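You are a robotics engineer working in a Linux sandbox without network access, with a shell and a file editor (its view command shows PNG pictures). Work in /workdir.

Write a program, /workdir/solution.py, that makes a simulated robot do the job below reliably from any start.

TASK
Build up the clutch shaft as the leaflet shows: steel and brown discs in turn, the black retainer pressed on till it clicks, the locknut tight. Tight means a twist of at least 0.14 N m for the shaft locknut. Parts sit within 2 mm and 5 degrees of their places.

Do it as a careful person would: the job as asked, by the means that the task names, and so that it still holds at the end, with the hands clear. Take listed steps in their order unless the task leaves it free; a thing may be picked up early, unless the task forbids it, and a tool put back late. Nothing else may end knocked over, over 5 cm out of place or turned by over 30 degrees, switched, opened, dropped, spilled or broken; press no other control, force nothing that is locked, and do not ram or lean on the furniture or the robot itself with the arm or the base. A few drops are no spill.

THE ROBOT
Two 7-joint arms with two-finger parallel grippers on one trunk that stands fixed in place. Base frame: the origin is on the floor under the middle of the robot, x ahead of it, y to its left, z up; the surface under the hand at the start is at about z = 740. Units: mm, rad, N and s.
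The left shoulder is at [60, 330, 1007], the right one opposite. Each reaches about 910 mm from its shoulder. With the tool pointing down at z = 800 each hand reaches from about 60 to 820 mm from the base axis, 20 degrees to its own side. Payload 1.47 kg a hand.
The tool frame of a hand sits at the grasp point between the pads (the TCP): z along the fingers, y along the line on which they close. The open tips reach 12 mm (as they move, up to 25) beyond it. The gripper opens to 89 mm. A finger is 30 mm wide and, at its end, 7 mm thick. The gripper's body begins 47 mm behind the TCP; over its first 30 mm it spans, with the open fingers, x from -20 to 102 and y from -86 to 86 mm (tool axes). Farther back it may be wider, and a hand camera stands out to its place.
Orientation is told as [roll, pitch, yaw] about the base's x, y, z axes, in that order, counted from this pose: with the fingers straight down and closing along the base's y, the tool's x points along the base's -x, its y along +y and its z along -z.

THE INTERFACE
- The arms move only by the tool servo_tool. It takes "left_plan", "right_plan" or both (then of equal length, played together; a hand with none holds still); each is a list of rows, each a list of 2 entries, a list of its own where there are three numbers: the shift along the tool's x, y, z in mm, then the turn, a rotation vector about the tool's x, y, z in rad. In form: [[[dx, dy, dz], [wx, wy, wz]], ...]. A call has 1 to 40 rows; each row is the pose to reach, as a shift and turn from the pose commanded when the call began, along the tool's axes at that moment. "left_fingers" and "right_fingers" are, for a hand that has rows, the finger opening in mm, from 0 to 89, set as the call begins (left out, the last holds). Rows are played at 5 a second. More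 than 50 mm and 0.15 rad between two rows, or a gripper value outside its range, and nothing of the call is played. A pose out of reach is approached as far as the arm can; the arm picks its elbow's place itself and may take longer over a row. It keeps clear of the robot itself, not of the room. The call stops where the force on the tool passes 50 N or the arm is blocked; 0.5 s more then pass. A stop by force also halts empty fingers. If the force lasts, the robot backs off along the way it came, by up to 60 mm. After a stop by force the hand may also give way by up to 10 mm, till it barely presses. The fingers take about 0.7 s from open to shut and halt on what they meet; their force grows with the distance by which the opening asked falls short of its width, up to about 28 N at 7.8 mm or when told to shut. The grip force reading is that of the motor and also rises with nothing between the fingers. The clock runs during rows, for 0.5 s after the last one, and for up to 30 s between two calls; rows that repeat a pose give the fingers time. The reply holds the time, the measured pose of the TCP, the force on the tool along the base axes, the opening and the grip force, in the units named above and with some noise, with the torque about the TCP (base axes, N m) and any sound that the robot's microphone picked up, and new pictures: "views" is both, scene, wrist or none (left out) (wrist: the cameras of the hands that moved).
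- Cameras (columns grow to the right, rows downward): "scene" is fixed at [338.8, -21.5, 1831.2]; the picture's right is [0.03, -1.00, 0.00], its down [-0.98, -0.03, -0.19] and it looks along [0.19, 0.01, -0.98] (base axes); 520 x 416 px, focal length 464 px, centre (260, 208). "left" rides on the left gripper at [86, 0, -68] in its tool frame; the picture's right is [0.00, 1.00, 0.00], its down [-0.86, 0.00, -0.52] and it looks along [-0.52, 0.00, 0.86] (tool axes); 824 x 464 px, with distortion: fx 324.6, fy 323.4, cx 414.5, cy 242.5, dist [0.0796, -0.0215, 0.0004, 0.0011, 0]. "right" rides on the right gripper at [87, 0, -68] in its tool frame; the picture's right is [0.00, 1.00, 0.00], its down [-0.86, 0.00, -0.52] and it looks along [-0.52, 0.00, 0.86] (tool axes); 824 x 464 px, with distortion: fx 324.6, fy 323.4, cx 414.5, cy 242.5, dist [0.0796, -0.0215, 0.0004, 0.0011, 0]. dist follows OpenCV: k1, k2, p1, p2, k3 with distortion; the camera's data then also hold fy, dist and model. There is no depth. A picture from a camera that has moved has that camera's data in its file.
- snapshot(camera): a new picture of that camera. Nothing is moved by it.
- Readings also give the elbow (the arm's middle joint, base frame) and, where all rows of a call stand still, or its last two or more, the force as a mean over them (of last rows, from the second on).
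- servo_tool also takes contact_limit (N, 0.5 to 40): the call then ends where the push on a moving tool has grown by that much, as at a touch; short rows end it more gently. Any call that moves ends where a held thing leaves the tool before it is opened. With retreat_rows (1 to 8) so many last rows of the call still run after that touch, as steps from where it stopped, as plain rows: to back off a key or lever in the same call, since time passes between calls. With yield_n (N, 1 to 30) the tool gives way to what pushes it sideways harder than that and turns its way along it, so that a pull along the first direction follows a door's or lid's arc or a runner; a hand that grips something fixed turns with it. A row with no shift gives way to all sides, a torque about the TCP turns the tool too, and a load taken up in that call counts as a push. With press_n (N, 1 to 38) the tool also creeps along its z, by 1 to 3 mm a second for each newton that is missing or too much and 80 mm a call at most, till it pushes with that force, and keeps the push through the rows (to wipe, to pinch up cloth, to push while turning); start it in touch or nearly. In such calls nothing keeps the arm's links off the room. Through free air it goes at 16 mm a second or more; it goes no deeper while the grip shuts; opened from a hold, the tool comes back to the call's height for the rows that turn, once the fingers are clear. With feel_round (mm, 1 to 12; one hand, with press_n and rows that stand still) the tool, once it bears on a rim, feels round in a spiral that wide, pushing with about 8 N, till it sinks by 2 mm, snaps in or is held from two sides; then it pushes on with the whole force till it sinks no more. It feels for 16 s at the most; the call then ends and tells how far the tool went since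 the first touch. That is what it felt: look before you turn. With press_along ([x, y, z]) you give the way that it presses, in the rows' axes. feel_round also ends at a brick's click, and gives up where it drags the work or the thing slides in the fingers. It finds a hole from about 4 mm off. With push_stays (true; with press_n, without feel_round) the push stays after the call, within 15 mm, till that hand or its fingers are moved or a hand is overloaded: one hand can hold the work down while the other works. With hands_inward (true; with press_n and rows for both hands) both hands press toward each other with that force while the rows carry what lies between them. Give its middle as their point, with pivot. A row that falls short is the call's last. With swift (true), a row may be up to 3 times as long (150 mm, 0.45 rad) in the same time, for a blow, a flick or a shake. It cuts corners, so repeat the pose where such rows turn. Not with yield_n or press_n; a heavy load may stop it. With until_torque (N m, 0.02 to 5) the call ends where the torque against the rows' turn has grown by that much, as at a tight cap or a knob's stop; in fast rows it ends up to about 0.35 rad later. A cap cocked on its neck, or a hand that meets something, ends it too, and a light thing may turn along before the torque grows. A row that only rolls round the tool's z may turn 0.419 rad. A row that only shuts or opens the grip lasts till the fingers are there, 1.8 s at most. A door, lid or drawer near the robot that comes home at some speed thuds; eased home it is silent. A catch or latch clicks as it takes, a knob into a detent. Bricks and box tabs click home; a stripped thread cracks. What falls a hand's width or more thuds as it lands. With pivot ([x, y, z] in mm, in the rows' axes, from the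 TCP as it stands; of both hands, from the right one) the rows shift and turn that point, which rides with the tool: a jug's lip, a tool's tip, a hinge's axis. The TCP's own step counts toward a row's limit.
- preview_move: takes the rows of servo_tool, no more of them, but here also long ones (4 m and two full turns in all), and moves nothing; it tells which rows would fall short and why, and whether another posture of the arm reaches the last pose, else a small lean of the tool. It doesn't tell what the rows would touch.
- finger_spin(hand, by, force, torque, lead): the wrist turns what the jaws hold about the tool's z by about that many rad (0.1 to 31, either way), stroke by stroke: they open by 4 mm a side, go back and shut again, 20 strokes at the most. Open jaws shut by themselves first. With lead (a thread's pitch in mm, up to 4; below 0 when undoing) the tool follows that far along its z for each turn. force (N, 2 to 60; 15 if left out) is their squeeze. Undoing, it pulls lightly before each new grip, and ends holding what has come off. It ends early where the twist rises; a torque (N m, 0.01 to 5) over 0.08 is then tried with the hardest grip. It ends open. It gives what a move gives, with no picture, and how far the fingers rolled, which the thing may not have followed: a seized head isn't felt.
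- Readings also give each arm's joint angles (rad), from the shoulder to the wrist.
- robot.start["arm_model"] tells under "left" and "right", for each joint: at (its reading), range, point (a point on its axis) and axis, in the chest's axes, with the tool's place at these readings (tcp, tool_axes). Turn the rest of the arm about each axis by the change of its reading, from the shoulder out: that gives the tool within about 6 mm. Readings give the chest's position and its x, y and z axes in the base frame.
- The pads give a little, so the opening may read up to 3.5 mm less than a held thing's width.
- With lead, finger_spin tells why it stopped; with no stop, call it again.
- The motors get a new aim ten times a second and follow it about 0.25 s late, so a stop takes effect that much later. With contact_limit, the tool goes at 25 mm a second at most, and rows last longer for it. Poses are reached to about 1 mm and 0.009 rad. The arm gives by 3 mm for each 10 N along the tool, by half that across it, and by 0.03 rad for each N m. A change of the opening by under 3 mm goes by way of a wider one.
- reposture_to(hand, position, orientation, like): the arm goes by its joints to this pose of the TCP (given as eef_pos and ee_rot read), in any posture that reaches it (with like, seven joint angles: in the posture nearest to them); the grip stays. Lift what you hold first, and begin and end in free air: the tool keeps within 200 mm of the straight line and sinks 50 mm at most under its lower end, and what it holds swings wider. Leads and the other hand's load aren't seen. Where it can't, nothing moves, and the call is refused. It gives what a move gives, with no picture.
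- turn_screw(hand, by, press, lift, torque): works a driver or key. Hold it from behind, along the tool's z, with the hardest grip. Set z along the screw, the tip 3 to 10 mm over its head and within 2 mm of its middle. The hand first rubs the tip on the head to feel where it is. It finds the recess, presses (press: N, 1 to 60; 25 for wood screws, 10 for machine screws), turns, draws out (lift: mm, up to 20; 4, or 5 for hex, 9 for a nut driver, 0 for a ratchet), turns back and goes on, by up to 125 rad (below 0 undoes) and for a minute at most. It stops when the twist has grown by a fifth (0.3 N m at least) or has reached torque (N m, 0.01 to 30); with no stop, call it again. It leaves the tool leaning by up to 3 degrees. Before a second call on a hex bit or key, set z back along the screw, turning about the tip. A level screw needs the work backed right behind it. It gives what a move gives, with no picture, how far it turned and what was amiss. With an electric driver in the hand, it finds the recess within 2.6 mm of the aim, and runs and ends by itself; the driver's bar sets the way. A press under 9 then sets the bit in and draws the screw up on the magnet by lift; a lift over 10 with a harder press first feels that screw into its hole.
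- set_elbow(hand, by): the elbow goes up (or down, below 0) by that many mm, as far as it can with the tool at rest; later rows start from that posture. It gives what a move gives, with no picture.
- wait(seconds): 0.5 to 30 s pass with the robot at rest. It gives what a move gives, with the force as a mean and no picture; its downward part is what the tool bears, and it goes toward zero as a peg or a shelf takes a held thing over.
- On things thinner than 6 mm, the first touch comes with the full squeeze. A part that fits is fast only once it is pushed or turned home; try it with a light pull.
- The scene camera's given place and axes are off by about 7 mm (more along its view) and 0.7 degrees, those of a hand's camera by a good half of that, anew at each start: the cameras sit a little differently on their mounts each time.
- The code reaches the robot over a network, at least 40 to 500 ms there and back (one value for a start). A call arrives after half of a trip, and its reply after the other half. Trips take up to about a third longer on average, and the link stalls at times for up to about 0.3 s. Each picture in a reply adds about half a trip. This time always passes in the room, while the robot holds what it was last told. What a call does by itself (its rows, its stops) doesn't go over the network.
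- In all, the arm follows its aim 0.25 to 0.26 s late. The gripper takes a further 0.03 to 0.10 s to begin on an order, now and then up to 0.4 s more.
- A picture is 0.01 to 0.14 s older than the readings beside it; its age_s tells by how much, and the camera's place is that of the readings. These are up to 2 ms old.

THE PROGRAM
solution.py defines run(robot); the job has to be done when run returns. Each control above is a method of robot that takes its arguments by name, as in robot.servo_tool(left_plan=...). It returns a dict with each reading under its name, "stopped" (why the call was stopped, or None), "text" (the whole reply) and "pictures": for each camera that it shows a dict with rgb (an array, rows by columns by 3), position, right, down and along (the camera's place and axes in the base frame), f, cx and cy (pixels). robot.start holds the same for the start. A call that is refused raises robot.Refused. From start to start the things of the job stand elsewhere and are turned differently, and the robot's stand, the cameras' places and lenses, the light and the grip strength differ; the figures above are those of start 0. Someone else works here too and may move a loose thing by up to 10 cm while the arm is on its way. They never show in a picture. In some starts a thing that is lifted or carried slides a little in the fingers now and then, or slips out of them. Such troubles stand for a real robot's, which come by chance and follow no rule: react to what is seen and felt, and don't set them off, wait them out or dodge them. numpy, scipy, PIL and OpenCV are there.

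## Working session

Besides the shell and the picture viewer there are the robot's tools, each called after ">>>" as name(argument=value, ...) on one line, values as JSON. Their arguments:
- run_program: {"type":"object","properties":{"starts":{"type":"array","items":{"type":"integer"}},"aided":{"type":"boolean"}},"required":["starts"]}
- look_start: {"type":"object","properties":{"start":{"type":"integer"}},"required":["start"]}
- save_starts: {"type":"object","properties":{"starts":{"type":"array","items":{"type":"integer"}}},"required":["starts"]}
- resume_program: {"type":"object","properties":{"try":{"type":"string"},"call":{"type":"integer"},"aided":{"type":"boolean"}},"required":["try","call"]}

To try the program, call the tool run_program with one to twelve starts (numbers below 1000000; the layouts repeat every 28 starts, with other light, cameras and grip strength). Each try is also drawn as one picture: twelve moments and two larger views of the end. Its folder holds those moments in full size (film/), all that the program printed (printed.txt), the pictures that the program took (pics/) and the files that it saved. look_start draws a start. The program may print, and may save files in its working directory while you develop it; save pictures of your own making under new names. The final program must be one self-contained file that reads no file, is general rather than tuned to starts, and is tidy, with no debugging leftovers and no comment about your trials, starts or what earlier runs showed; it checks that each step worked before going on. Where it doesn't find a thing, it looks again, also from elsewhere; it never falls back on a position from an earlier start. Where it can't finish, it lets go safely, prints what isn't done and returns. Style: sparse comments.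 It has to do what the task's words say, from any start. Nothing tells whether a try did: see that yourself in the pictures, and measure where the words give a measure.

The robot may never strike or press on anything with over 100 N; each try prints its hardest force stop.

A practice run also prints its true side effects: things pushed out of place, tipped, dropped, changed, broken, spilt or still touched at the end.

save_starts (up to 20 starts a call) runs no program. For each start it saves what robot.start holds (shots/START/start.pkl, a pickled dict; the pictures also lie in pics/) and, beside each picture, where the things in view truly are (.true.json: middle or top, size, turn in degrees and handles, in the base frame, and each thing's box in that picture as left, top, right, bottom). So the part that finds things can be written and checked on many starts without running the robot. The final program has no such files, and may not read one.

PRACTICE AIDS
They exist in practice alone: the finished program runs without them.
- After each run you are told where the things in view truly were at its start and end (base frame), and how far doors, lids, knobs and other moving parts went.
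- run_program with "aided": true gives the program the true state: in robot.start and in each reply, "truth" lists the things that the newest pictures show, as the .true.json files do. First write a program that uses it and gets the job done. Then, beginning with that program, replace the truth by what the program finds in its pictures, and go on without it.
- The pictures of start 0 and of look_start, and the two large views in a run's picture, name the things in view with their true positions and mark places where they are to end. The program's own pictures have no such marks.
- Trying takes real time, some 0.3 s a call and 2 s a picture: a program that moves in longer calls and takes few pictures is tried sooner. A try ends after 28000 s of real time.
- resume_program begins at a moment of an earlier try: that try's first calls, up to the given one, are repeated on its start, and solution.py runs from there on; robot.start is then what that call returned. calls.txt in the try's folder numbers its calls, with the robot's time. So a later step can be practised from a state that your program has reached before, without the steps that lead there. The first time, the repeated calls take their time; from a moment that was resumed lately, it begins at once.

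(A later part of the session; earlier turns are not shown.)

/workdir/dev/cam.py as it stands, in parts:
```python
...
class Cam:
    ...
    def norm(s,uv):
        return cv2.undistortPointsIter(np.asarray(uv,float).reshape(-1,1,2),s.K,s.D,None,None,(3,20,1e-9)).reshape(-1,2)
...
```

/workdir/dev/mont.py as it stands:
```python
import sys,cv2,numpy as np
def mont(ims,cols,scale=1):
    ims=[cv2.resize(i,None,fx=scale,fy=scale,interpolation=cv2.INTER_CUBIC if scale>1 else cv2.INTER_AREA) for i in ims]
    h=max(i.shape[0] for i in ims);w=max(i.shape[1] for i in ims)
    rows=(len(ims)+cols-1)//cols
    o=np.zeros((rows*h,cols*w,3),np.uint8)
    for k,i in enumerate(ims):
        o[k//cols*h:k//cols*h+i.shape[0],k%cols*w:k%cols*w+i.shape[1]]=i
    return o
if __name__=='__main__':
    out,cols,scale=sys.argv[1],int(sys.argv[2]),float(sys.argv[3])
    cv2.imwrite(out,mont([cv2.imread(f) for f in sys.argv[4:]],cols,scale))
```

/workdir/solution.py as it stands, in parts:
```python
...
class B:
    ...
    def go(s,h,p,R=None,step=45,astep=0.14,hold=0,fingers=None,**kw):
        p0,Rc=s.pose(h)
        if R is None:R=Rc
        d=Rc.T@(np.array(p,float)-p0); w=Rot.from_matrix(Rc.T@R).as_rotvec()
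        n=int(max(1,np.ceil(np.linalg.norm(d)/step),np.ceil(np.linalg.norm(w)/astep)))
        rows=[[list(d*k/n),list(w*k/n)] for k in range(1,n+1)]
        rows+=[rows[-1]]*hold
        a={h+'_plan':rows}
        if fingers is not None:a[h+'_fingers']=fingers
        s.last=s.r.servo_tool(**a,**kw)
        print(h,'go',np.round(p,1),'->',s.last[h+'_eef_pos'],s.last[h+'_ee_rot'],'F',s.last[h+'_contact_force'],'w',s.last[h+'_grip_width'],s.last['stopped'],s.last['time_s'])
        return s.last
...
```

```bash
cd /workdir; cat $(ls -d runs/* | tail -1)/printed.txt | cut -c1-900
```

```text
right go [ 400 -150  850] -> [400.3, -150.3, 852.1] [-0.002, 0.0, 0.0] F [-0.3, -0.2, 0.0] w 88.9 None 1.9
  cam [ 8.66e+01  6.00e-02 -6.84e+01] [-5.165e-01  8.000e-04  8.562e-01] [ 1.1e-03  1.0e+00 -3.0e-04]
right go [ 400 -150  850] -> [400.5, -150.3, 849.4] [0.0, 0.0, 0.0] F [0.7, 0.1, -0.2] w 88.9 None 3.1
right go [ 400 -150  850] -> [399.4, -149.2, 849.4] [0.0, 0.0, 0.0] F [-0.2, 0.9, 0.6] w 88.9 None 4.2
right go [ 400 -150  850] -> [399.7, -150.4, 849.4] [0.0, 0.0, 0.0] F [-0.2, 0.2, -0.5] w 88.9 None 5.4
  cam [ 86.9   0.4 -68.3] [-5.172e-01  3.000e-04  8.559e-01] [1.4e-03 1.0e+00 6.0e-04]
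right go [ 400 -150  850] -> [399.7, -150.4, 850.7] [0.0, 0.0, 0.0] F [-0.5, -0.4, -0.8] w 88.9 None 6.6
wait [399.7, -150.5, 850.7] [0.0, 0.0, 0.0] [0.01, 0.09, 0.11]
wait [399.7, -150.5, 850.7] [0.0, 0.0, 0.0] [-0.1, -0.13, -0.44]
wait [399.7, -150.5, 850.7] [0.0, 0.0, 0.0] [-0.05, -0.13, 0.22]
zero [399.7, -150.5, 850.7] [0.0, 0.0, 0.0]
zero [399.7, -150.5, 850.7] [0.0, 0.0, 0.0]
zero [399.7, -150.5, 850.7] [0.0, 0.0, 0.0]
dx.3 [399.7, -150.5, 850.7] [0.0, 0.0, 0.0]
dx.3 [399.7, -150.5, 850.7] [0.0, 0.0, 0.0]
dx.3 [398.7, -150.4, 849.3] [0.0, 0.0, 0.0]
dx.3 [398.7, -150.4, 849.3] [0.0, 0.0, 0.0]
dx.3 [398.7, -150.4, 849.3] [0.0, 0.0, 0.0]
dx.3 [398.2, -149.9, 849.3] [0.0, 0.0, 0.0]
right go [ 450 -120  900] -> [448.8, -120.5, 900.2] [0.0, 0.0, 0.002] F [0.5, 0.6, 1.0] w 88.9 None 20.1
  cam [ 86.6    0.27 -68.3 ] [-0.5171 -0.0009  0.8559] [-5.e-04  1.e+00  8.e-04]
right go [ 450 -120  900] -> [451.1, -119.5, 900.6] [0.0, 0.0, 0.0] F [0.1, -0.1, -0.6] w 88.9 None 21.3
right go [ 450 -120  900] -> [449.9, -120.4, 899.1] [0.0, 0.0, 0.0] F [0.0, 0.5, 0.1] w 88.9 None 22.5
right go [ 450 -120  900] -> [450.0, -120.3, 900.3] [0.0, 0.0, 0.0] F [0.3, 0.2, -0.2] w 88.9 None 23.6
  cam [ 86.7   0.2 -68.2] [-5.176e-01  7.000e-04  8.556e-01] [1.5e-03 1.0e+00 2.0e-04]
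right go [ 450 -120  900] -> [450.0, -120.3, 900.3] [0.0, 0.0, 0.0] F [0.3, -0.6, 0.2] w 88.9 None 24.9
wait [450.0, -120.3, 900.3] [0.0, 0.0, 0.0] [0.13, -0.17, 0.05]
wait [450.0, -120.3, 900.3] [0.0, 0.0, 0.0] [0.17, -0.22, 0.2]
wait [450.0, -120.3, 900.3] [0.0, 0.0, 0.0] [0.16, 0.56, 0.0]
zero [450.0, -120.3, 900.3] [0.0, 0.0, 0.0]
zero [449.9, -120.3, 900.3] [0.0, 0.0, 0.0]
zero [450.0, -120.3, 900.3] [0.0, 0.0, 0.0]
dx.3 [450.1, -119.4, 900.3] [0.0, 0.0, 0.0]
dx.3 [450.1, -119.5, 900.3] [0.0, 0.0, 0.0]
dx.3 [450.1, -119.5, 900.3] [0.0, 0.0, 0.0]
dx.3 [448.9, -119.7, 900.2] [0.0, 0.0, 0.002]
dx.3 [449.0, -119.9, 900.2] [0.0, 0.0, 0.0]
dx.3 [449.0, -119.9, 900.2] [0.0, 0.0, 0.0]
right go [ 380 -150  775] -> [378.6, -149.3, 774.3] [0.0, 0.0, 0.0] F [-0.7, -1.5, -0.7] w 88.9 None 39.2
right go [ 380 -150  745] -> [380.1, -149.2, 752.3] [0.0, 0.0, 0.0] F [0.8, -0.9, 0.6] w 88.9 stopped in row 18 (right hand): the force on the tool changed by as much as was asked; the commanded pose now lies on the row's line, as far along as the tool got 43.6
time_s: 43.6
left_eef_pos: [416.5, 201.6, 1024.1]
left_ee_rot: [0.0, 0.0, 0.0]
left_contact_force: [-0.1, -0.3, 0.0]
left_torque: [-0.01, 0.03, -0.04]
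left_grip_width: 89.3
left_grasp_force: 0.1
left_joint angles: [0.667, -0.351, -0.278, 2.213, -0.099, 1.267, -2.705]
left_elbow: [28.9, 375.0, 1300.3]
right_eef_pos: [380.1, -149.2, 752.3]
right_ee_rot: [0.0, 0.0, 0.0]
right_contact_force: [0.8, -0.9, 0.6]
right_torque: [0.03, -0.02, 0.01]
right_grip_width: 88.9
right_grasp_force: 0.0
right_joint angles: [1.421, 0.23, -0.836, 2.606, 0.433, 0.414, -2.944]
right_elbow: [116.5, -236.7, 1283.8]
right joints allow a turn about the tool's z of: [6.283, -0.175]
chest position: [0.1, 0.1, 1007.0]
chest axes: [[1.0, 0.0, 0.0], [0.0, 1.0, 0.0], [0.0, 0.0, 1.0]]
stopped in row 18 (right hand): the force on the tool changed by as much as was asked; the commanded pose now lies on the row's line, as far along as the tool got
   wait [380.1, -149.3, 752.3] [1.2, 0.4, 0.5] [-0.17, -0.01, 0.2]
   up10 [380.4, -149.4, 761.6] [0.3, 0.2, 0.5]
right go [ 380 -150  775] -> [380.3, -150.5, 776.1] [0.0, 0.0, 0.0] F [0.6, 0.2, 0.5] w 69.8 None 47.7
right go [ 380 -150  745] -> [380.4, -149.9, 758.7] [0.0, 0.0, 0.0] F [0.6, -0.2, 1.0] w 69.8 stopped in row 13 (right hand): the force on the tool changed by as much as was asked; the commanded pose now lies on the row's line, as far along as the tool got 51.2
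   wait [380.3, -150.0, 758.7] [0.8, -0.2, 0.4] [0.34, -0.06, 0.84]
   up10 [379.7, -150.6, 768.7] [0.2, -0.8, -0.5]
right go [ 380 -150  775] -> [380.5, -149.9, 774.9] [0.0, 0.0, 0.0] F [-0.1, 0.3, -0.4] w 55.2 None 55.3
right go [ 380 -150  745] -> [380.2, -149.8, 762.1] [0.0, -0.001, 0.0] F [1.0, 0.3, 2.4] w 55.2 stopped in row 10 (right hand): the force on the tool changed by as much as was asked; the commanded pose now lies on the row's line, as far along as the tool got 58.2
   wait [380.0, -149.7, 762.0] [0.6, 0.1, 1.6] [0.92, -0.08, 1.79]
   up10 [379.3, -149.8, 771.2] [-0.4, -0.4, 0.7]
right go [ 380 -150  775] -> [380.9, -149.9, 776.0] [0.0, 0.0, 0.0] F [0.4, -0.5, 0.3] w 39.7 None 62.3
right go [ 380 -150  745] -> [380.6, -149.8, 764.3] [0.0, 0.0, 0.0] F [0.3, 0.3, -0.3] w 39.7 stopped in row 10 (right hand): the force on the tool changed by as much as was asked; the commanded pose now lies on the row's line, as far along as the tool got 65.2
   wait [380.5, -149.8, 764.3] [-0.1, -0.1, 0.8] [0.16, 0.05, 0.36]
   up10 [380.1, -149.6, 774.1] [0.0, -0.4, 0.1]
right go [ 380 -150  775] -> [380.4, -150.7, 775.1] [0.0, 0.0, 0.0] F [-0.2, -0.1, 0.0] w 24.7 None 69.4
right go [ 380 -150  745] -> [380.7, -150.2, 765.2] [0.0, -0.001, 0.0] F [0.3, -0.2, 2.1] w 24.7 stopped in row 8 (right hand): the force on the tool changed by as much as was asked; the commanded pose now lies on the row's line, as far along as the tool got 72.0
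   wait [380.5, -150.2, 765.1] [1.3, -0.1, 2.4] [0.99, -0.03, 2.02]
   up10 [380.3, -149.9, 775.2] [0.1, 0.0, -0.1]
right go [ 380 -150  775] -> [380.5, -149.8, 775.2] [0.0, 0.0, 0.0] F [-0.6, -0.1, 0.5] w 10.0 None 76.2
right go [ 380 -150  745] -> [380.8, -150.1, 765.0] [0.0, 0.0, 0.0] F [0.1, 0.7, -0.3] w 10.0 stopped in row 9 (right hand): the force on the tool changed by as much as was asked; the commanded pose now lies on the row's line, as far along as the tool got 78.9
   wait [380.8, -150.1, 765.0] [-0.1, 0.7, 0.3] [0.06, 0.01, 0.37]
   up10 [379.4, -150.2, 775.4] [0.1, 0.1, 0.0]
right go [ 380 -150  775] -> [380.6, -150.0, 774.7] [0.0, 0.0, 0.0] F [0.8, 0.4, 0.2] w 0.0 None 83.1
right go [ 380 -150  745] -> [380.6, -149.9, 764.2] [0.0, 0.0, 0.0] F [0.4, -0.1, -0.1] w 0.0 stopped in row 9 (right hand): the force on the tool changed by as much as was asked; the commanded pose now lies on the row's line, as far along as the tool got 85.8
   wait [380.5, -150.1, 764.2] [0.1, -0.5, 0.0] [0.19, -0.03, -0.1]
   up10 [380.1, -150.1, 773.8] [0.6, -0.2, -0.3]
{'stopped': None, 'text': 'right hand would fall short: row 1 (row 1: the arm is stretched; short by 118.0 mm and 0.0 rad; no clear posture reaches the last pose from here)', 'right hand would fall short': 'row 1 (row 1: the arm is stretched; short by 118.0 mm and 0.0 rad; no clear posture reaches the last pose from here)', 'pictures': {}}
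{'stopped': None, 'text': 'right hand would fall short: row 1 (row 1: joint 2, 7 at its end (1 is at the shoulder); short by 28.0 mm and 0.576 rad; another posture of the arm reaches the last pose)', 'right hand would fall short': 'row 1 (row 1: joint 2, 7 at its end (1 is at the shoulder); short by 28.0 mm and 0.576 rad; another posture of the arm reaches the last pose)', 'pictures': {}}
{'stopped': None, 'text': 'every row is in reach', 'every row is in reach': '', 'pictures': {}}
```

```bash
cd /workdir
cat > dev/exp.py <<'E'
import numpy as np, cv2, pickle
from scipy.spatial.transform import Rotation as Rot
R0=np.diag([-1.,1.,-1.])
def rpy(r,p,y): return Rot.from_euler('xyz',[r,p,y]).as_matrix()@R0
def tip(w): return -29.8+np.sqrt(55**2-((w-18.6)/2)**2)
class B:
    def __init__(s,robot):
        s.r=robot; s.last=robot.start; s.cmd={h:s.pose(h) for h in('left','right')}; s.n={'left':1,'right':1}
        s.T={}; s.upd(robot.start)
    def upd(s,r):
        s.T=r.get('truth') or s.T
    def truth(s,name=''):
        r=s.r.snapshot(camera='scene'); t=r['truth']
        t=t['things'] if isinstance(t,dict) else t
        return [x for x in t if name in x['name']]
    def pose(s,h):
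        return np.array(s.last[h+'_eef_pos'],float), rpy(*s.last[h+'_ee_rot'])
    def show(s,h,tag):
        L=s.last; extra=[l for l in L['text'].split('\n') if not l.startswith(('left','right','chest','time'))]
        print(f"{L['time_s']:6.1f}",h[0],tag,'->',L[h+'_eef_pos'],L[h+'_ee_rot'],'F',L[h+'_contact_force'],'T',L[h+'_torque'],'w',L[h+'_grip_width'],L[h+'_grasp_force'],' | '.join(extra).replace('; the commanded pose now lies on the row\'s line, as far along as the tool got','').replace('the force on the tool changed by as much as was asked','touch'))
    def go(s,h,p=None,R=None,step=45,astep=0.14,hold=0,fingers=None,quiet=False,**kw):
        p0,Rc=s.cmd[h]
        if R is None:R=Rc
        if p is None:p=p0
        p=np.array(p,float)
        d=Rc.T@(p-p0); w=Rot.from_matrix(Rc.T@R).as_rotvec()
        n=int(min(40-hold,max(1,np.ceil(np.linalg.norm(d)/step),np.ceil(np.linalg.norm(w)/astep))))
        rows=[[list(d*k/n),list(w*k/n)] for k in range(1,n+1)]
        rows+=[rows[-1]]*hold
        a={h+'_plan':rows}
        if fingers is not None:a[h+'_fingers']=fingers
        s.last=s.r.servo_tool(**a,**kw)
        m,Rm=s.pose(h)
        if 'press_n' in kw or 'yield_n' in kw: s.cmd[h]=(m,R); s.n[h]=1
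        elif s.last['stopped']:
            u=(p-p0)/max(np.linalg.norm(p-p0),1e-6); s.cmd[h]=(p0+u*(u@(m-p0)),R if np.linalg.norm(w)<.02 else Rm)
        elif np.linalg.norm(m-p)>5: s.cmd[h]=(m,Rm); s.n[h]=1; print('SHORT')
        else:
            if np.linalg.norm(s.last[h+'_contact_force'])<2.5:
                s.n[h]=min(s.n[h]+1,8); p=p+(m-p)/s.n[h]
            s.cmd[h]=(p,R)
        if not quiet or s.last['stopped']: s.show(h,'go %s'%np.round(p,1))
        return s.last
    def call(s,h,f,**kw):
        s.last=getattr(s.r,f)(**kw); s.cmd[h]=s.pose(h); s.n[h]=1; s.show(h,f); return s.last
    def over(s,h,xy,yaw=0,fingers=None,z=935,**kw):
        p,R=s.cmd[h]
        if p[2]<z-5: s.go(h,[p[0],p[1],z],quiet=True)
        s.go(h,[xy[0],xy[1],z],rpy(0,0,yaw),fingers=fingers,quiet=True,**kw)
    def pick(s,h,xy,w,ztip,yaw=0,sq=0):
        s.over(h,xy,yaw,fingers=min(89,w+14))
        s.go(h,[xy[0],xy[1],ztip+tip(w)+15],quiet=True)
        s.go(h,[xy[0],xy[1],ztip+tip(w)],step=5,contact_limit=6)
        s.go(h,fingers=sq,hold=3)
        p=s.cmd[h][0]; s.go(h,p+[0,0,25],step=8,hold=1,views='wrist')
    def park(s,h):
        s.over(h,[380,330 if h=='left' else -330],0,z=960)
    def look(s,h,C):
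        s.over(h,[C[0]-20,C[1]],0,z=915,fingers=89,hold=3,views='wrist')
        for x in s.truth():
            if 'centre' in x and np.hypot(x['centre'][0]-C[0],x['centre'][1]-C[1])<50: print('     T',x['name'],x['centre'],x.get('yaw'),x.get('tilt'),x.get('foot_top_z'))
        for x in (s.last['truth']['things'] if isinstance(s.last['truth'],dict) else s.last['truth']):
            if 'centre' in x and np.hypot(x['centre'][0]-C[0],x['centre'][1]-C[1])<50: print('     W',x['name'],x['centre'],x.get('yaw'),x.get('tilt'),x.get('foot_top_z'))
E
cat dev/exp.py > solution.py; cat >> solution.py <<'E'
def run(robot):
    b=B(robot); C=[555,-20]
    b.park('right'); h='left'
    b.pick(h,[441,101],24,752)
    b.over(h,C); b.go(h,C+[912],hold=1,views='wrist')
    b.go(h,C+[870],step=3,contact_limit=5,views='wrist')
    b.go(h,C+[824],step=3,contact_limit=8,views='wrist')
    b.go(h,fingers=29,hold=3)
    b.look(h,C)
    b.pick(h,[597,281],29,757,sq=22)
    b.over(h,C); b.go(h,C+[905],hold=1,views='wrist')
    b.go(h,C+[824],step=3,contact_limit=5,views='wrist')
    b.go(h,fingers=33,hold=3)
    b.look(h,C)
    b.pick(h,[500,288],30,754)
    b.over(h,C); b.go(h,C+[903],hold=1,views='wrist')
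    b.go(h,C+[824],step=3,contact_limit=5,views='wrist')
    for k in range(8):
        b.go(h,b.cmd[h][0]-[0,0,1.5],hold=1)
        if b.last[h+'_contact_force'][2]>30: break
    b.go(h,fingers=34,hold=3)
    b.look(h,C)
E
```

```text
(no output)
```

>>> run_program(starts=[2], aided=true)

```text
start 2: the program ran to its end; ended at 89 s after 51 calls; force stops 0; side effects: none; picture: runs/007_start2/film.png
truly, at the start (base frame, mm): clutch piston middle [441.0, 101.0, 751.0], turned -115.0 degrees; green return spring middle [597.0, 281.0, 759.0], turned -16.0 degrees; splined hub middle [684.0, 6.0, 766.0], turned 142.0 degrees; lugged steel disc middle [710.0, 85.0, 762.0], turned -90.0 degrees; brown sintered disc middle [710.0, -125.0, 762.0], turned -90.0 degrees; lugged steel disc middle [640.0, 185.0, 762.0], turned -90.0 degrees; brown sintered disc middle [640.0, -225.0, 762.0], turned -90.0 degrees; lugged steel disc middle [710.0, 285.0, 762.0], turned -90.0 degrees; brown sintered disc middle [710.0, -325.0, 762.0], turned -90.0 degrees; thick backing disc middle [733.0, 185.0, 765.0], turned -90.0 degrees; brass thrust washer middle [530.0, -145.0, 762.0], turned -90.0 degrees; clutch pinion middle [629.0, -309.0, 760.0], turned 129.0 degrees; blue sealed bearing middle [476.0, -206.0, 757.0], turned 12.0 degrees; black spring retainer middle [500.0, 288.0, 756.0], turned -130.0 degrees; shaft locknut middle [535.0, -239.0, 759.0], turned -114.0 degrees; clutch basket middle [555.0, -20.0, 811.0], turned -90.0 degrees
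truly, at the end (base frame, mm): clutch piston middle [554.0, -20.0, 793.0], turned -112.0 degrees; green return spring middle [553.0, -20.0, 800.0], turned -14.0 degrees; splined hub middle [684.0, 6.0, 766.0], turned 142.0 degrees; lugged steel disc middle [710.0, 85.0, 762.0], turned -90.0 degrees; brown sintered disc middle [710.0, -125.0, 762.0], turned -90.0 degrees; lugged steel disc middle [640.0, 185.0, 762.0], turned -90.0 degrees; brown sintered disc middle [640.0, -225.0, 762.0], turned -90.0 degrees; lugged steel disc middle [710.0, 285.0, 762.0], turned -90.0 degrees; brown sintered disc middle [710.0, -325.0, 762.0], turned -90.0 degrees; thick backing disc middle [733.0, 185.0, 765.0], turned -90.0 degrees; brass thrust washer middle [530.0, -145.0, 762.0], turned -90.0 degrees; clutch pinion middle [629.0, -309.0, 760.0], turned 129.0 degrees; blue sealed bearing middle [476.0, -206.0, 757.0], turned 12.0 degrees; black spring retainer middle [554.0, -19.0, 811.0], turned -129.0 degrees; shaft locknut middle [535.0, -239.0, 759.0], turned -114.0 degrees; clutch basket middle [554.0, -19.0, 811.0], turned -90.0 degrees
 W clutch basket [554.0, -19.0, 811.0] -90.0 0 [752.0, 870.0]
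  60.0 l go [500.  287.9 779. ] -> [499.8, 287.4, 779.8] [0.001, -0.002, 0.003] F [-0.1, -0.2, -0.2] T [-0.01, 0.02, -0.05] w 43.8 0.1 
  61.6 l go [500.  287.9 779.2] -> [499.8, 287.5, 780.1] [0.001, -0.002, 0.003] F [-0.7, -0.1, 0.0] T [0.0, -0.03, 0.05] w 30.0 27.9 
  63.3 l go [500.  287.9 804.2] -> [500.2, 288.0, 804.8] [0.001, -0.002, 0.003] F [0.2, -0.5, 0.4] T [-0.03, -0.03, 0.02] w 30.0 28.1 
  67.8 l go [555. -20. 903.] -> [555.0, -20.1, 903.0] [-0.004, -0.002, 0.0] F [0.5, 0.1, -0.6] T [-0.02, 0.04, -0.04] w 30.0 27.8 
  73.3 l go [555. -20. 824.] -> [555.1, -19.7, 842.4] [-0.002, 0.0, 0.0] F [-0.6, 0.7, -0.6] T [-0.01, 0.04, -0.02] w 30.0 28.2 stopped in row 23 (left hand): touch
  74.4 l go [555.  -20.  841.1] -> [555.2, -19.8, 842.5] [-0.002, -0.002, 0.0] F [-0.7, 0.0, 2.1] T [0.02, 0.01, 0.03] w 30.0 27.5 
  75.5 l go [555.  -20.  839.6] -> [555.1, -19.7, 842.3] [-0.002, 0.0, 0.0] F [-1.3, 0.4, 4.3] T [0.07, 0.09, 0.0] w 30.0 27.4 
  76.6 l go [555.  -20.  838.1] -> [555.3, -19.4, 841.7] [-0.002, -0.002, 0.0] F [-1.8, 1.4, 6.2] T [0.08, 0.07, 0.02] w 29.3 28.1 
  77.7 l go [555.  -20.  836.6] -> [554.4, -19.4, 836.8] [-0.002, 0.0, 0.0] F [-1.5, 2.0, 0.7] T [0.06, 0.06, -0.01] w 29.3 27.7 
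  78.8 l go [554.9 -19.9 835.3] -> [554.4, -19.3, 836.7] [-0.002, -0.002, 0.0] F [-0.8, 1.0, 0.9] T [0.04, -0.02, -0.02] w 29.3 27.5 
  79.9 l go [554.9 -19.9 833.8] -> [554.6, -19.5, 835.7] [-0.002, 0.0, 0.0] F [-1.8, 2.8, 4.4] T [0.04, 0.05, 0.0] w 29.3 27.7 
  81.0 l go [554.9 -19.9 832.3] -> [554.3, -19.2, 834.9] [0.0, 0.0, 0.0] F [-4.5, 2.8, 5.7] T [0.08, 0.09, 0.02] w 29.3 27.6 heard: snap
  82.0 l go [554.9 -19.9 830.8] -> [554.3, -19.2, 834.9] [0.0, 0.0, 0.0] F [-4.9, 3.0, 7.6] T [0.15, 0.12, -0.04] w 29.3 27.9 
  84.1 l go [554.9 -19.8 831.3] -> [554.4, -19.2, 834.9] [0.0, 0.0, -0.001] F [0.1, 0.3, 0.5] T [-0.04, 0.02, -0.02] w 33.7 0.1 
     T clutch piston [554.0, -20.0, 793.0] -112.0 0 [782.0, 803.0]
     T green return spring [553.0, -20.0, 800.0] -14.0 0 [793.0, 807.0]
     T black spring retainer [554.0, -19.0, 811.0] -129.0 0 [807.0, 815.0]
     T clutch basket [554.0, -19.0, 811.0] -90.0 0 [752.0, 870.0]
     W clutch piston [554.0, -20.0, 793.0] -112.0 0 [782.0, 803.0]
     W green return spring [553.0, -20.0, 800.0] -14.0 0 [793.0, 807.0]
     W black spring retainer [554.0, -19.0, 811.0] -129.0 0 [807.0, 815.0]
     W clutch basket [554.0, -19.0, 811.0] -90.0 0 [752.0, 870.0]
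```

```bash
cd /workdir; cat > dev/last.sh <<'E'
#!/bin/bash
ls -d /workdir/runs/* | tail -1
E
cat > dev/pm.py <<'E'
import sys,glob,cv2; sys.path.insert(0,'/workdir/dev')
from mont import mont
d=sorted(glob.glob('/workdir/runs/*'))[-1] if sys.argv[1]=='last' else glob.glob(f'/workdir/runs/{sys.argv[1]}*')[0]
fs=[f for f in sorted(glob.glob(d+'/pics/*.png')) if 'scene' not in f and '/000_' not in f]
a=int(sys.argv[2]) if len(sys.argv)>2 else 0; b=int(sys.argv[3]) if len(sys.argv)>3 else None
ims=[]
for f in fs[a:b]:
    i=cv2.rotate(cv2.imread(f),cv2.ROTATE_180)[20:380,230:590].copy(); i=cv2.convertScaleAbs(i,alpha=1.3); cv2.putText(i,f.split('/')[-1][:5],(3,350),0,.5,(0,255,255)); ims.append(i)
cv2.imwrite('/workdir/dev/m.png',mont(ims,min(5,len(ims)),1))
E
chmod +x dev/last.sh; cat $(dev/last.sh)/printed.txt | cut -c1-260; python3 dev/pm.py last
```

```text
   6.2 l go [441. 101. 777.] -> [440.9, 100.9, 776.5] [0.002, 0.0, 0.002] F [0.5, 0.2, 0.2] T [-0.02, 0.06, -0.03] w 37.6 0.1 
   7.9 l go [441.  100.9 776.9] -> [441.0, 100.7, 776.8] [0.002, -0.002, 0.002] F [-0.3, -0.2, 0.7] T [0.02, -0.01, 0.01] w 22.4 27.5 
   9.6 l go [441.  100.8 802. ] -> [441.3, 100.5, 802.0] [0.002, -0.002, 0.002] F [-0.5, -0.3, -0.9] T [-0.03, 0.01, 0.01] w 22.4 27.6 
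  13.8 l go [555.  -20.1 912. ] -> [555.3, -20.7, 912.0] [0.002, 0.0, 0.002] F [0.4, -0.1, 0.1] T [0.0, -0.01, -0.01] w 22.4 27.8 
  17.6 l go [555. -20. 870.] -> [554.5, -20.4, 869.6] [0.002, 0.0, 0.002] F [-1.4, 0.0, -2.5] T [-0.01, 0.04, 0.01] w 22.4 27.9 
  21.5 l go [555. -20. 824.] -> [555.1, -20.3, 823.9] [0.002, -0.002, 0.002] F [-0.3, 0.4, -0.8] T [0.0, -0.02, -0.02] w 22.4 27.9 
  23.3 l go [555. -20. 824.] -> [554.8, -19.9, 824.0] [0.002, 0.0, 0.002] F [-1.6, 2.5, 0.5] T [-0.06, 0.06, -0.01] w 29.0 0.6 
     T clutch piston [554.0, -19.0, 793.0] -111.0 0 [782.0, 803.0]
     T clutch basket [554.0, -19.0, 811.0] -90.0 0 [752.0, 870.0]
     W clutch piston [554.0, -19.0, 793.0] -111.0 0 [782.0, 803.0]
     W clutch basket [554.0, -19.0, 811.0] -90.0 0 [752.0, 870.0]
  35.2 l go [597.  281.  782.1] -> [596.9, 281.0, 782.8] [0.003, -0.002, -0.004] F [-1.0, 0.6, 0.3] T [0.02, 0.02, 0.01] w 43.4 0.0 
  36.9 l go [597.  281.  782.2] -> [597.0, 280.9, 782.8] [0.003, -0.002, -0.004] F [0.5, -0.4, 0.3] T [0.01, -0.02, 0.0] w 30.1 27.8 
  38.5 l go [597.  281.  807.2] -> [597.3, 280.8, 807.7] [0.003, -0.002, -0.004] F [-0.3, 0.3, -0.8] T [0.02, -0.01, -0.01] w 30.1 27.1 
  43.0 l go [555.  -20.1 905. ] -> [555.4, -20.5, 905.0] [0.003, 0.0, -0.004] F [-0.2, 0.4, -0.2] T [0.01, -0.02, 0.0] w 30.1 26.9 
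  49.4 l go [555. -20. 824.] -> [554.1, -20.1, 828.7] [0.003, -0.002, -0.004] F [-0.2, 1.0, 0.0] T [-0.03, -0.01, -0.03] w 30.1 27.5 stopped in row 28 (left hand): touch
  51.0 l go [555.  -20.  828.7] -> [554.1, -20.1, 828.7] [0.003, 0.0, -0.002] F [-3.3, 2.4, 1.1] T [-0.03, 0.0, 0.04] w 32.2 0.2 
     T clutch piston [554.0, -20.0, 793.0] -112.0 0 [782.0, 803.0]
     T green return spring [553.0, -20.0, 800.0] -14.0 0 [793.0, 807.0]
     T clutch basket [554.0, -19.0, 811.0] -90.0 0 [752.0, 870.0]
     W clutch piston [554.0, -20.0, 793.0] -112.0 0 [782.0, 803.0]
     W green return spring [553.0, -20.0, 800.0] -14.0 0 [793.0, 807.0]
     W clutch basket [554.0, -19.0, 811.0] -90.0 0 [752.0, 870.0]
  60.0 l go [500.  287.9 779. ] -> [499.8, 287.4, 779.8] [0.001, -0.002, 0.003] F [-0.1, -0.2, -0.2] T [-0.01, 0.02, -0.05] w 43.8 0.1 
  61.6 l go [500.  287.9 779.2] -> [499.8, 287.5, 780.1] [0.001, -0.002, 0.003] F [-0.7, -0.1, 0.0] T [0.0, -0.03, 0.05] w 30.0 27.9 
  63.3 l go [500.  287.9 804.2] -> [500.2, 288.0, 804.8] [0.001, -0.002, 0.003] F [0.2, -0.5, 0.4] T [-0.03, -0.03, 0.02] w 30.0 28.1 
  67.8 l go [555. -20. 903.] -> [555.0, -20.1, 903.0] [-0.004, -0.002, 0.0] F [0.5, 0.1, -0.6] T [-0.02, 0.04, -0.04] w 30.0 27.8 
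  73.3 l go [555. -20. 824.] -> [555.1, -19.7, 842.4] [-0.002, 0.0, 0.0] F [-0.6, 0.7, -0.6] T [-0.01, 0.04, -0.02] w 30.0 28.2 stopped in row 23 (left hand): touch
  74.4 l go [555.  -20.  841.1] -> [555.2, -19.8, 842.5] [-0.002, -0.002, 0.0] F [-0.7, 0.0, 2.1] T [0.02, 0.01, 0.03] w 30.0 27.5 
  75.5 l go [555.  -20.  839.6] -> [555.1, -19.7, 842.3] [-0.002, 0.0, 0.0] F [-1.3, 0.4, 4.3] T [0.07, 0.09, 0.0] w 30.0 27.4 
  76.6 l go [555.  -20.  838.1] -> [555.3, -19.4, 841.7] [-0.002, -0.002, 0.0] F [-1.8, 1.4, 6.2] T [0.08, 0.07, 0.02] w 29.3 28.1 
  77.7 l go [555.  -20.  836.6] -> [554.4, -19.4, 836.8] [-0.002, 0.0, 0.0] F [-1.5, 2.0, 0.7] T [0.06, 0.06, -0.01] w 29.3 27.7 
  78.8 l go [554.9 -19.9 835.3] -> [554.4, -19.3, 836.7] [-0.002, -0.002, 0.0] F [-0.8, 1.0, 0.9] T [0.04, -0.02, -0.02] w 29.3 27.5 
  79.9 l go [554.9 -19.9 833.8] -> [554.6, -19.5, 835.7] [-0.002, 0.0, 0.0] F [-1.8, 2.8, 4.4] T [0.04, 0.05, 0.0] w 29.3 27.7 
  81.0 l go [554.9 -19.9 832.3] -> [554.3, -19.2, 834.9] [0.0, 0.0, 0.0] F [-4.5, 2.8, 5.7] T [0.08, 0.09, 0.02] w 29.3 27.6 heard: snap
  82.0 l go [554.9 -19.9 830.8] -> [554.3, -19.2, 834.9] [0.0, 0.0, 0.0] F [-4.9, 3.0, 7.6] T [0.15, 0.12, -0.04] w 29.3 27.9 
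  84.1 l go [554.9 -19.8 831.3] -> [554.4, -19.2, 834.9] [0.0, 0.0, -0.001] F [0.1, 0.3, 0.5] T [-0.04, 0.02, -0.02] w 33.7 0.1 
     T clutch piston [554.0, -20.0, 793.0] -112.0 0 [782.0, 803.0]
     T green return spring [553.0, -20.0, 800.0] -14.0 0 [793.0, 807.0]
     T black spring retainer [554.0, -19.0, 811.0] -129.0 0 [807.0, 815.0]
     T clutch basket [554.0, -19.0, 811.0] -90.0 0 [752.0, 870.0]
     W clutch piston [554.0, -20.0, 793.0] -112.0 0 [782.0, 803.0]
     W green return spring [553.0, -20.0, 800.0] -14.0 0 [793.0, 807.0]
     W black spring retainer [554.0, -19.0, 811.0] -129.0 0 [807.0, 815.0]
     W clutch basket [554.0, -19.0, 811.0] -90.0 0 [752.0, 870.0]
```

View /workdir/dev/m.png

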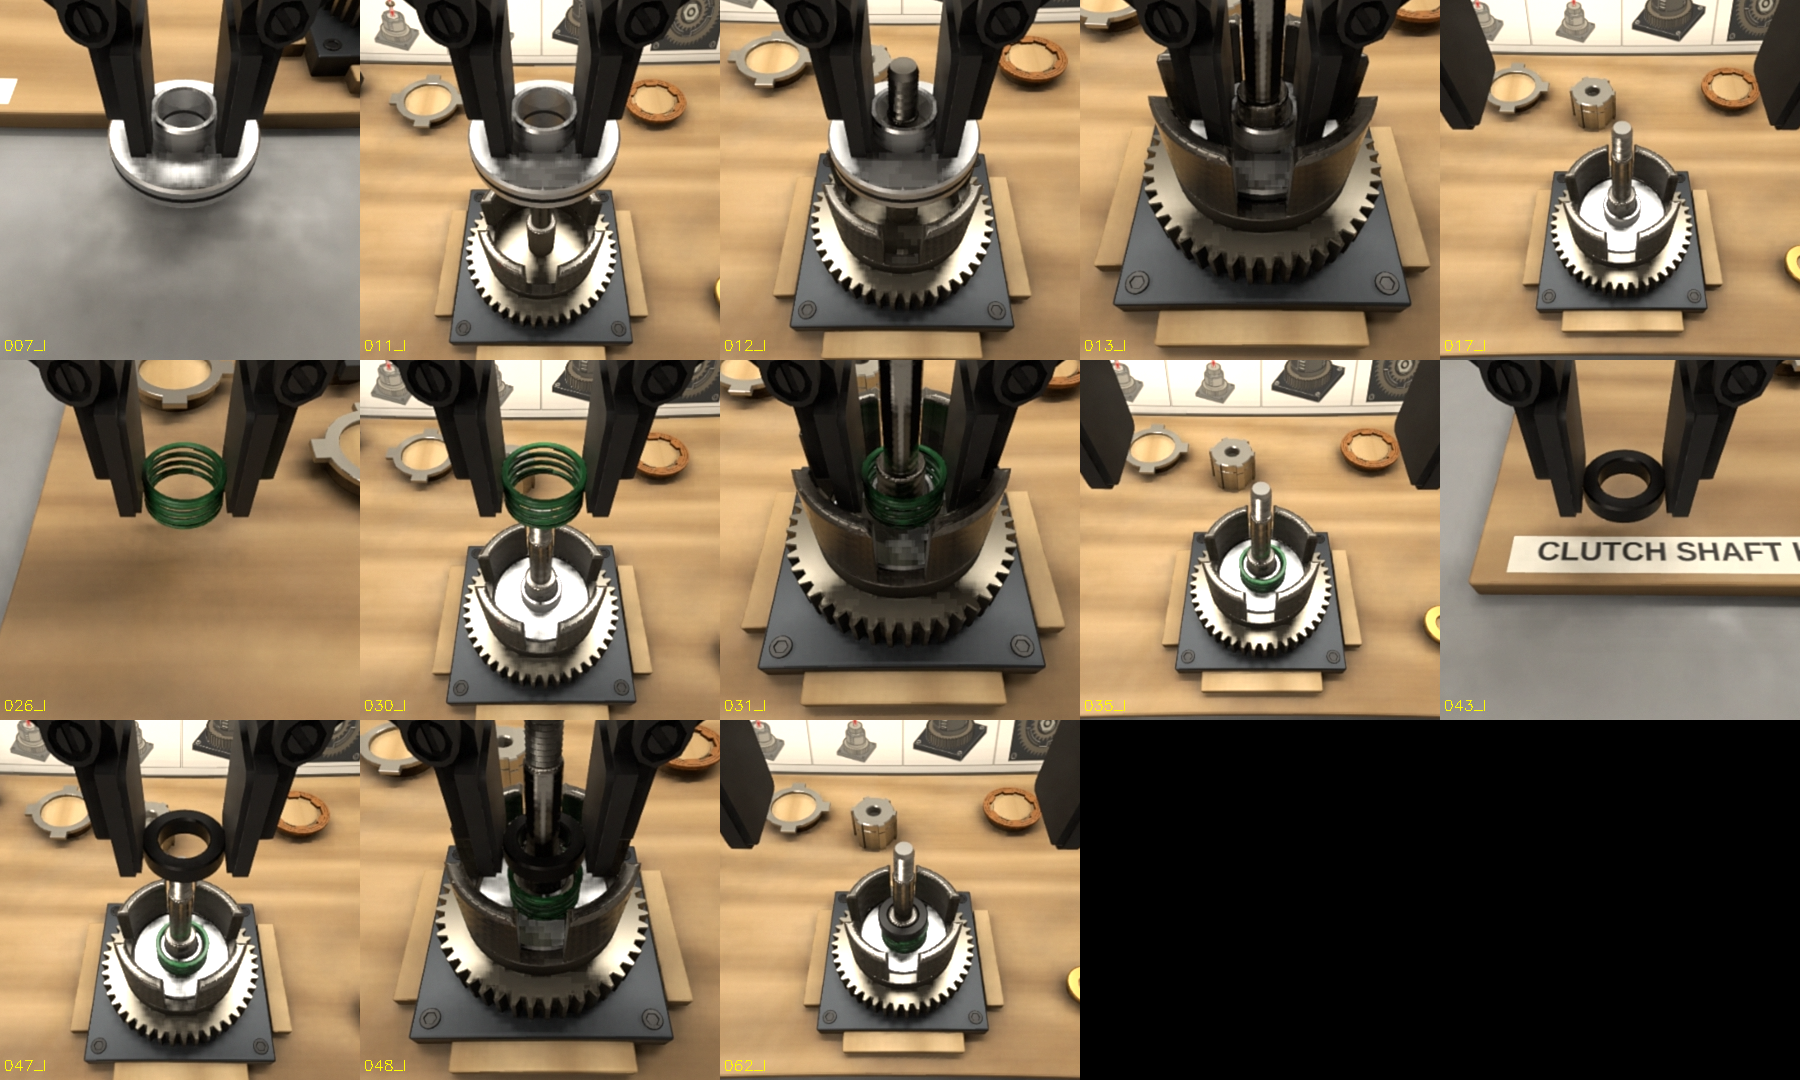

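```bash
cd /workdir
cat dev/exp.py > solution.py; cat >> solution.py <<'E'
def run(robot):
    b=B(robot); C=[554.3,-19.4]; h='left'; d=np.radians
    b.pick(h,[684,6],38,772,yaw=d(22))
    b.over(h,C,d(30)); b.go(h,C+[920],hold=1,views='wrist')
    b.go(h,C+[847],step=3,contact_limit=5,views='wrist')
    b.go(h,fingers=43,hold=3)
    b.look(h,C)
    for k,(s,br) in enumerate([([640,185],[640,-225]),([710,285],[710,-325])]):
        h='left'
        b.pick(h,s,68,758)
        b.over(h,C); b.go(h,C+[850],hold=1,views='wrist')
        b.go(h,C+[825 if k==0 else 835],step=2,contact_limit=5,views='wrist')
        b.go(h,fingers=74,hold=3)
        b.look(h,C); b.park(h)
        h='right'
        b.pick(h,br,55,759.5)
        b.over(h,C); b.go(h,C+[855],hold=1,views='wrist')
        b.go(h,C+[835],step=2,contact_limit=5,views='wrist')
        b.go(h,fingers=61,hold=3)
        b.look(h,C); b.park(h)
E
```

```text
(no output)
```

>>> resume_program(try="007_start2", call=51, aided=true)

```text
start 2: the program ran to its end; ended at 218 s after 75 calls; force stops 0; side effects: none; picture: runs/008_start2/film.png
truly, at the start (base frame, mm): clutch piston middle [441.0, 101.0, 751.0], turned -115.0 degrees; green return spring middle [597.0, 281.0, 759.0], turned -16.0 degrees; splined hub middle [684.0, 6.0, 766.0], turned 142.0 degrees; lugged steel disc middle [710.0, 85.0, 762.0], turned -90.0 degrees; brown sintered disc middle [710.0, -125.0, 762.0], turned -90.0 degrees; lugged steel disc middle [640.0, 185.0, 762.0], turned -90.0 degrees; brown sintered disc middle [640.0, -225.0, 762.0], turned -90.0 degrees; lugged steel disc middle [710.0, 285.0, 762.0], turned -90.0 degrees; brown sintered disc middle [710.0, -325.0, 762.0], turned -90.0 degrees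; thick backing disc middle [733.0, 185.0, 765.0], turned -90.0 degrees; brass thrust washer middle [530.0, -145.0, 762.0], turned -90.0 degrees; clutch pinion middle [629.0, -309.0, 760.0], turned 129.0 degrees; blue sealed bearing middle [476.0, -206.0, 757.0], turned 12.0 degrees; black spring retainer middle [500.0, 288.0, 756.0], turned -130.0 degrees; shaft locknut middle [535.0, -239.0, 759.0], turned -114.0 degrees; clutch basket middle [555.0, -20.0, 811.0], turned -90.0 degrees
truly, at the end (base frame, mm): clutch piston middle [554.0, -20.0, 793.0], turned -112.0 degrees; splined hub middle [554.0, -19.0, 809.0], turned 150.0 degrees; lugged steel disc middle [710.0, 85.0, 762.0], turned -90.0 degrees; brown sintered disc middle [710.0, -125.0, 762.0], turned -90.0 degrees; lugged steel disc middle [554.0, -20.0, 794.0], turned -90.0 degrees; brown sintered disc middle [554.0, -19.0, 797.0], turned -91.0 degrees; lugged steel disc middle [554.0, -19.0, 800.0], turned -90.0 degrees; brown sintered disc middle [554.0, -19.0, 803.0], turned -90.0 degrees; thick backing disc middle [733.0, 185.0, 765.0], turned -90.0 degrees; brass thrust washer middle [530.0, -145.0, 762.0], turned -90.0 degrees; clutch pinion middle [629.0, -309.0, 760.0], turned 129.0 degrees; blue sealed bearing middle [476.0, -206.0, 757.0], turned 12.0 degrees; shaft locknut middle [535.0, -239.0, 759.0], turned -114.0 degrees; orange cloth middle [561.0, -548.0, 758.0], its own corners [[546.0, -565.0, 741.0], [500.0, -489.0, 741.0], [581.0, -458.0, 741.0], [600.0, -623.0, 741.0]], 26% lying open; clutch basket middle [554.0, -19.0, 811.0], turned -90.0 degrees; checked cloth middle [674.0, -537.0, 762.0], its own corners [[727.0, -575.0, 742.0], [708.0, -467.0, 748.0], [653.0, -410.0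, 755.0], [653.0, -618.0, 741.0]], 29% lying open
0] 150.0 0 [794.0, 823.0]
     T lugged steel disc [554.0, -20.0, 794.0] -90.0 0 [793.0, 796.0]
     T brown sintered disc [554.0, -20.0, 797.0] -91.0 0 [796.0, 799.0]
     T lugged steel disc [553.0, -19.0, 800.0] -90.0 0 [799.0, 802.0]
     T clutch basket [554.0, -19.0, 811.0] -90.0 0 [752.0, 870.0]
     W clutch piston [554.0, -20.0, 793.0] -112.0 0 [782.0, 803.0]
     W splined hub [554.0, -19.0, 809.0] 150.0 0 [794.0, 823.0]
     W lugged steel disc [554.0, -20.0, 794.0] -90.0 0 [793.0, 796.0]
     W brown sintered disc [554.0, -20.0, 797.0] -91.0 0 [796.0, 799.0]
     W lugged steel disc [553.0, -19.0, 800.0] -90.0 0 [799.0, 802.0]
     W clutch basket [554.0, -19.0, 811.0] -90.0 0 [752.0, 870.0]
 199.0 r go [ 710.  -325.   781.7] -> [709.8, -324.9, 782.6] [0.0, 0.0, 0.002] F [0.0, 0.4, 0.9] T [0.0, 0.0, 0.01] w 68.8 0.0 
 200.9 r go [ 710.  -325.   781.9] -> [709.8, -325.0, 782.9] [0.0, -0.002, 0.002] F [-0.3, 0.4, -0.4] T [0.02, 0.01, 0.01] w 55.2 27.8 
 202.6 r go [ 710.  -325.   806.9] -> [710.1, -324.9, 807.4] [0.0, -0.002, 0.002] F [0.0, 0.1, -0.7] T [-0.03, -0.03, 0.0] w 55.2 28.1 
 207.6 r go [554.3 -19.3 855. ] -> [554.6, -18.6, 854.6] [0.0, -0.002, 0.002] F [0.2, -0.4, -0.1] T [0.03, 0.0, 0.01] w 55.2 27.5 
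 210.4 r go [554.3 -19.4 835. ] -> [554.4, -19.0, 843.4] [0.0, 0.0, 0.002] F [-0.2, -0.8, 1.3] T [-0.04, 0.02, 0.0] w 55.2 27.6 stopped in row 10 (right hand): touch
 212.1 r go [554.3 -19.4 843.4] -> [554.1, -19.4, 843.2] [0.0, 0.0, 0.002] F [-1.5, 0.1, 0.4] T [0.0, -0.03, -0.01] w 61.1 0.1 
     T clutch piston [554.0, -20.0, 793.0] -112.0 0 [782.0, 803.0]
     T splined hub [554.0, -19.0, 809.0] 150.0 0 [794.0, 823.0]
     T lugged steel disc [554.0, -20.0, 794.0] -90.0 0 [793.0, 796.0]
     T brown sintered disc [554.0, -19.0, 797.0] -91.0 0 [796.0, 799.0]
     T lugged steel disc [554.0, -19.0, 800.0] -90.0 0 [799.0, 802.0]
     T brown sintered disc [554.0, -19.0, 803.0] -90.0 0 [802.0, 805.0]
     T clutch basket [554.0, -19.0, 811.0] -90.0 0 [752.0, 870.0]
     W clutch piston [554.0, -20.0, 793.0] -112.0 0 [782.0, 803.0]
     W splined hub [554.0, -19.0, 809.0] 150.0 0 [794.0, 823.0]
     W lugged steel disc [554.0, -20.0, 794.0] -90.0 0 [793.0, 796.0]
     W brown sintered disc [554.0, -19.0, 797.0] -91.0 0 [796.0, 799.0]
     W lugged steel disc [554.0, -19.0, 800.0] -90.0 0 [799.0, 802.0]
     W brown sintered disc [554.0, -19.0, 803.0] -90.0 0 [802.0, 805.0]
     W clutch basket [554.0, -19.0, 811.0] -90.0 0 [752.0, 870.0]
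```

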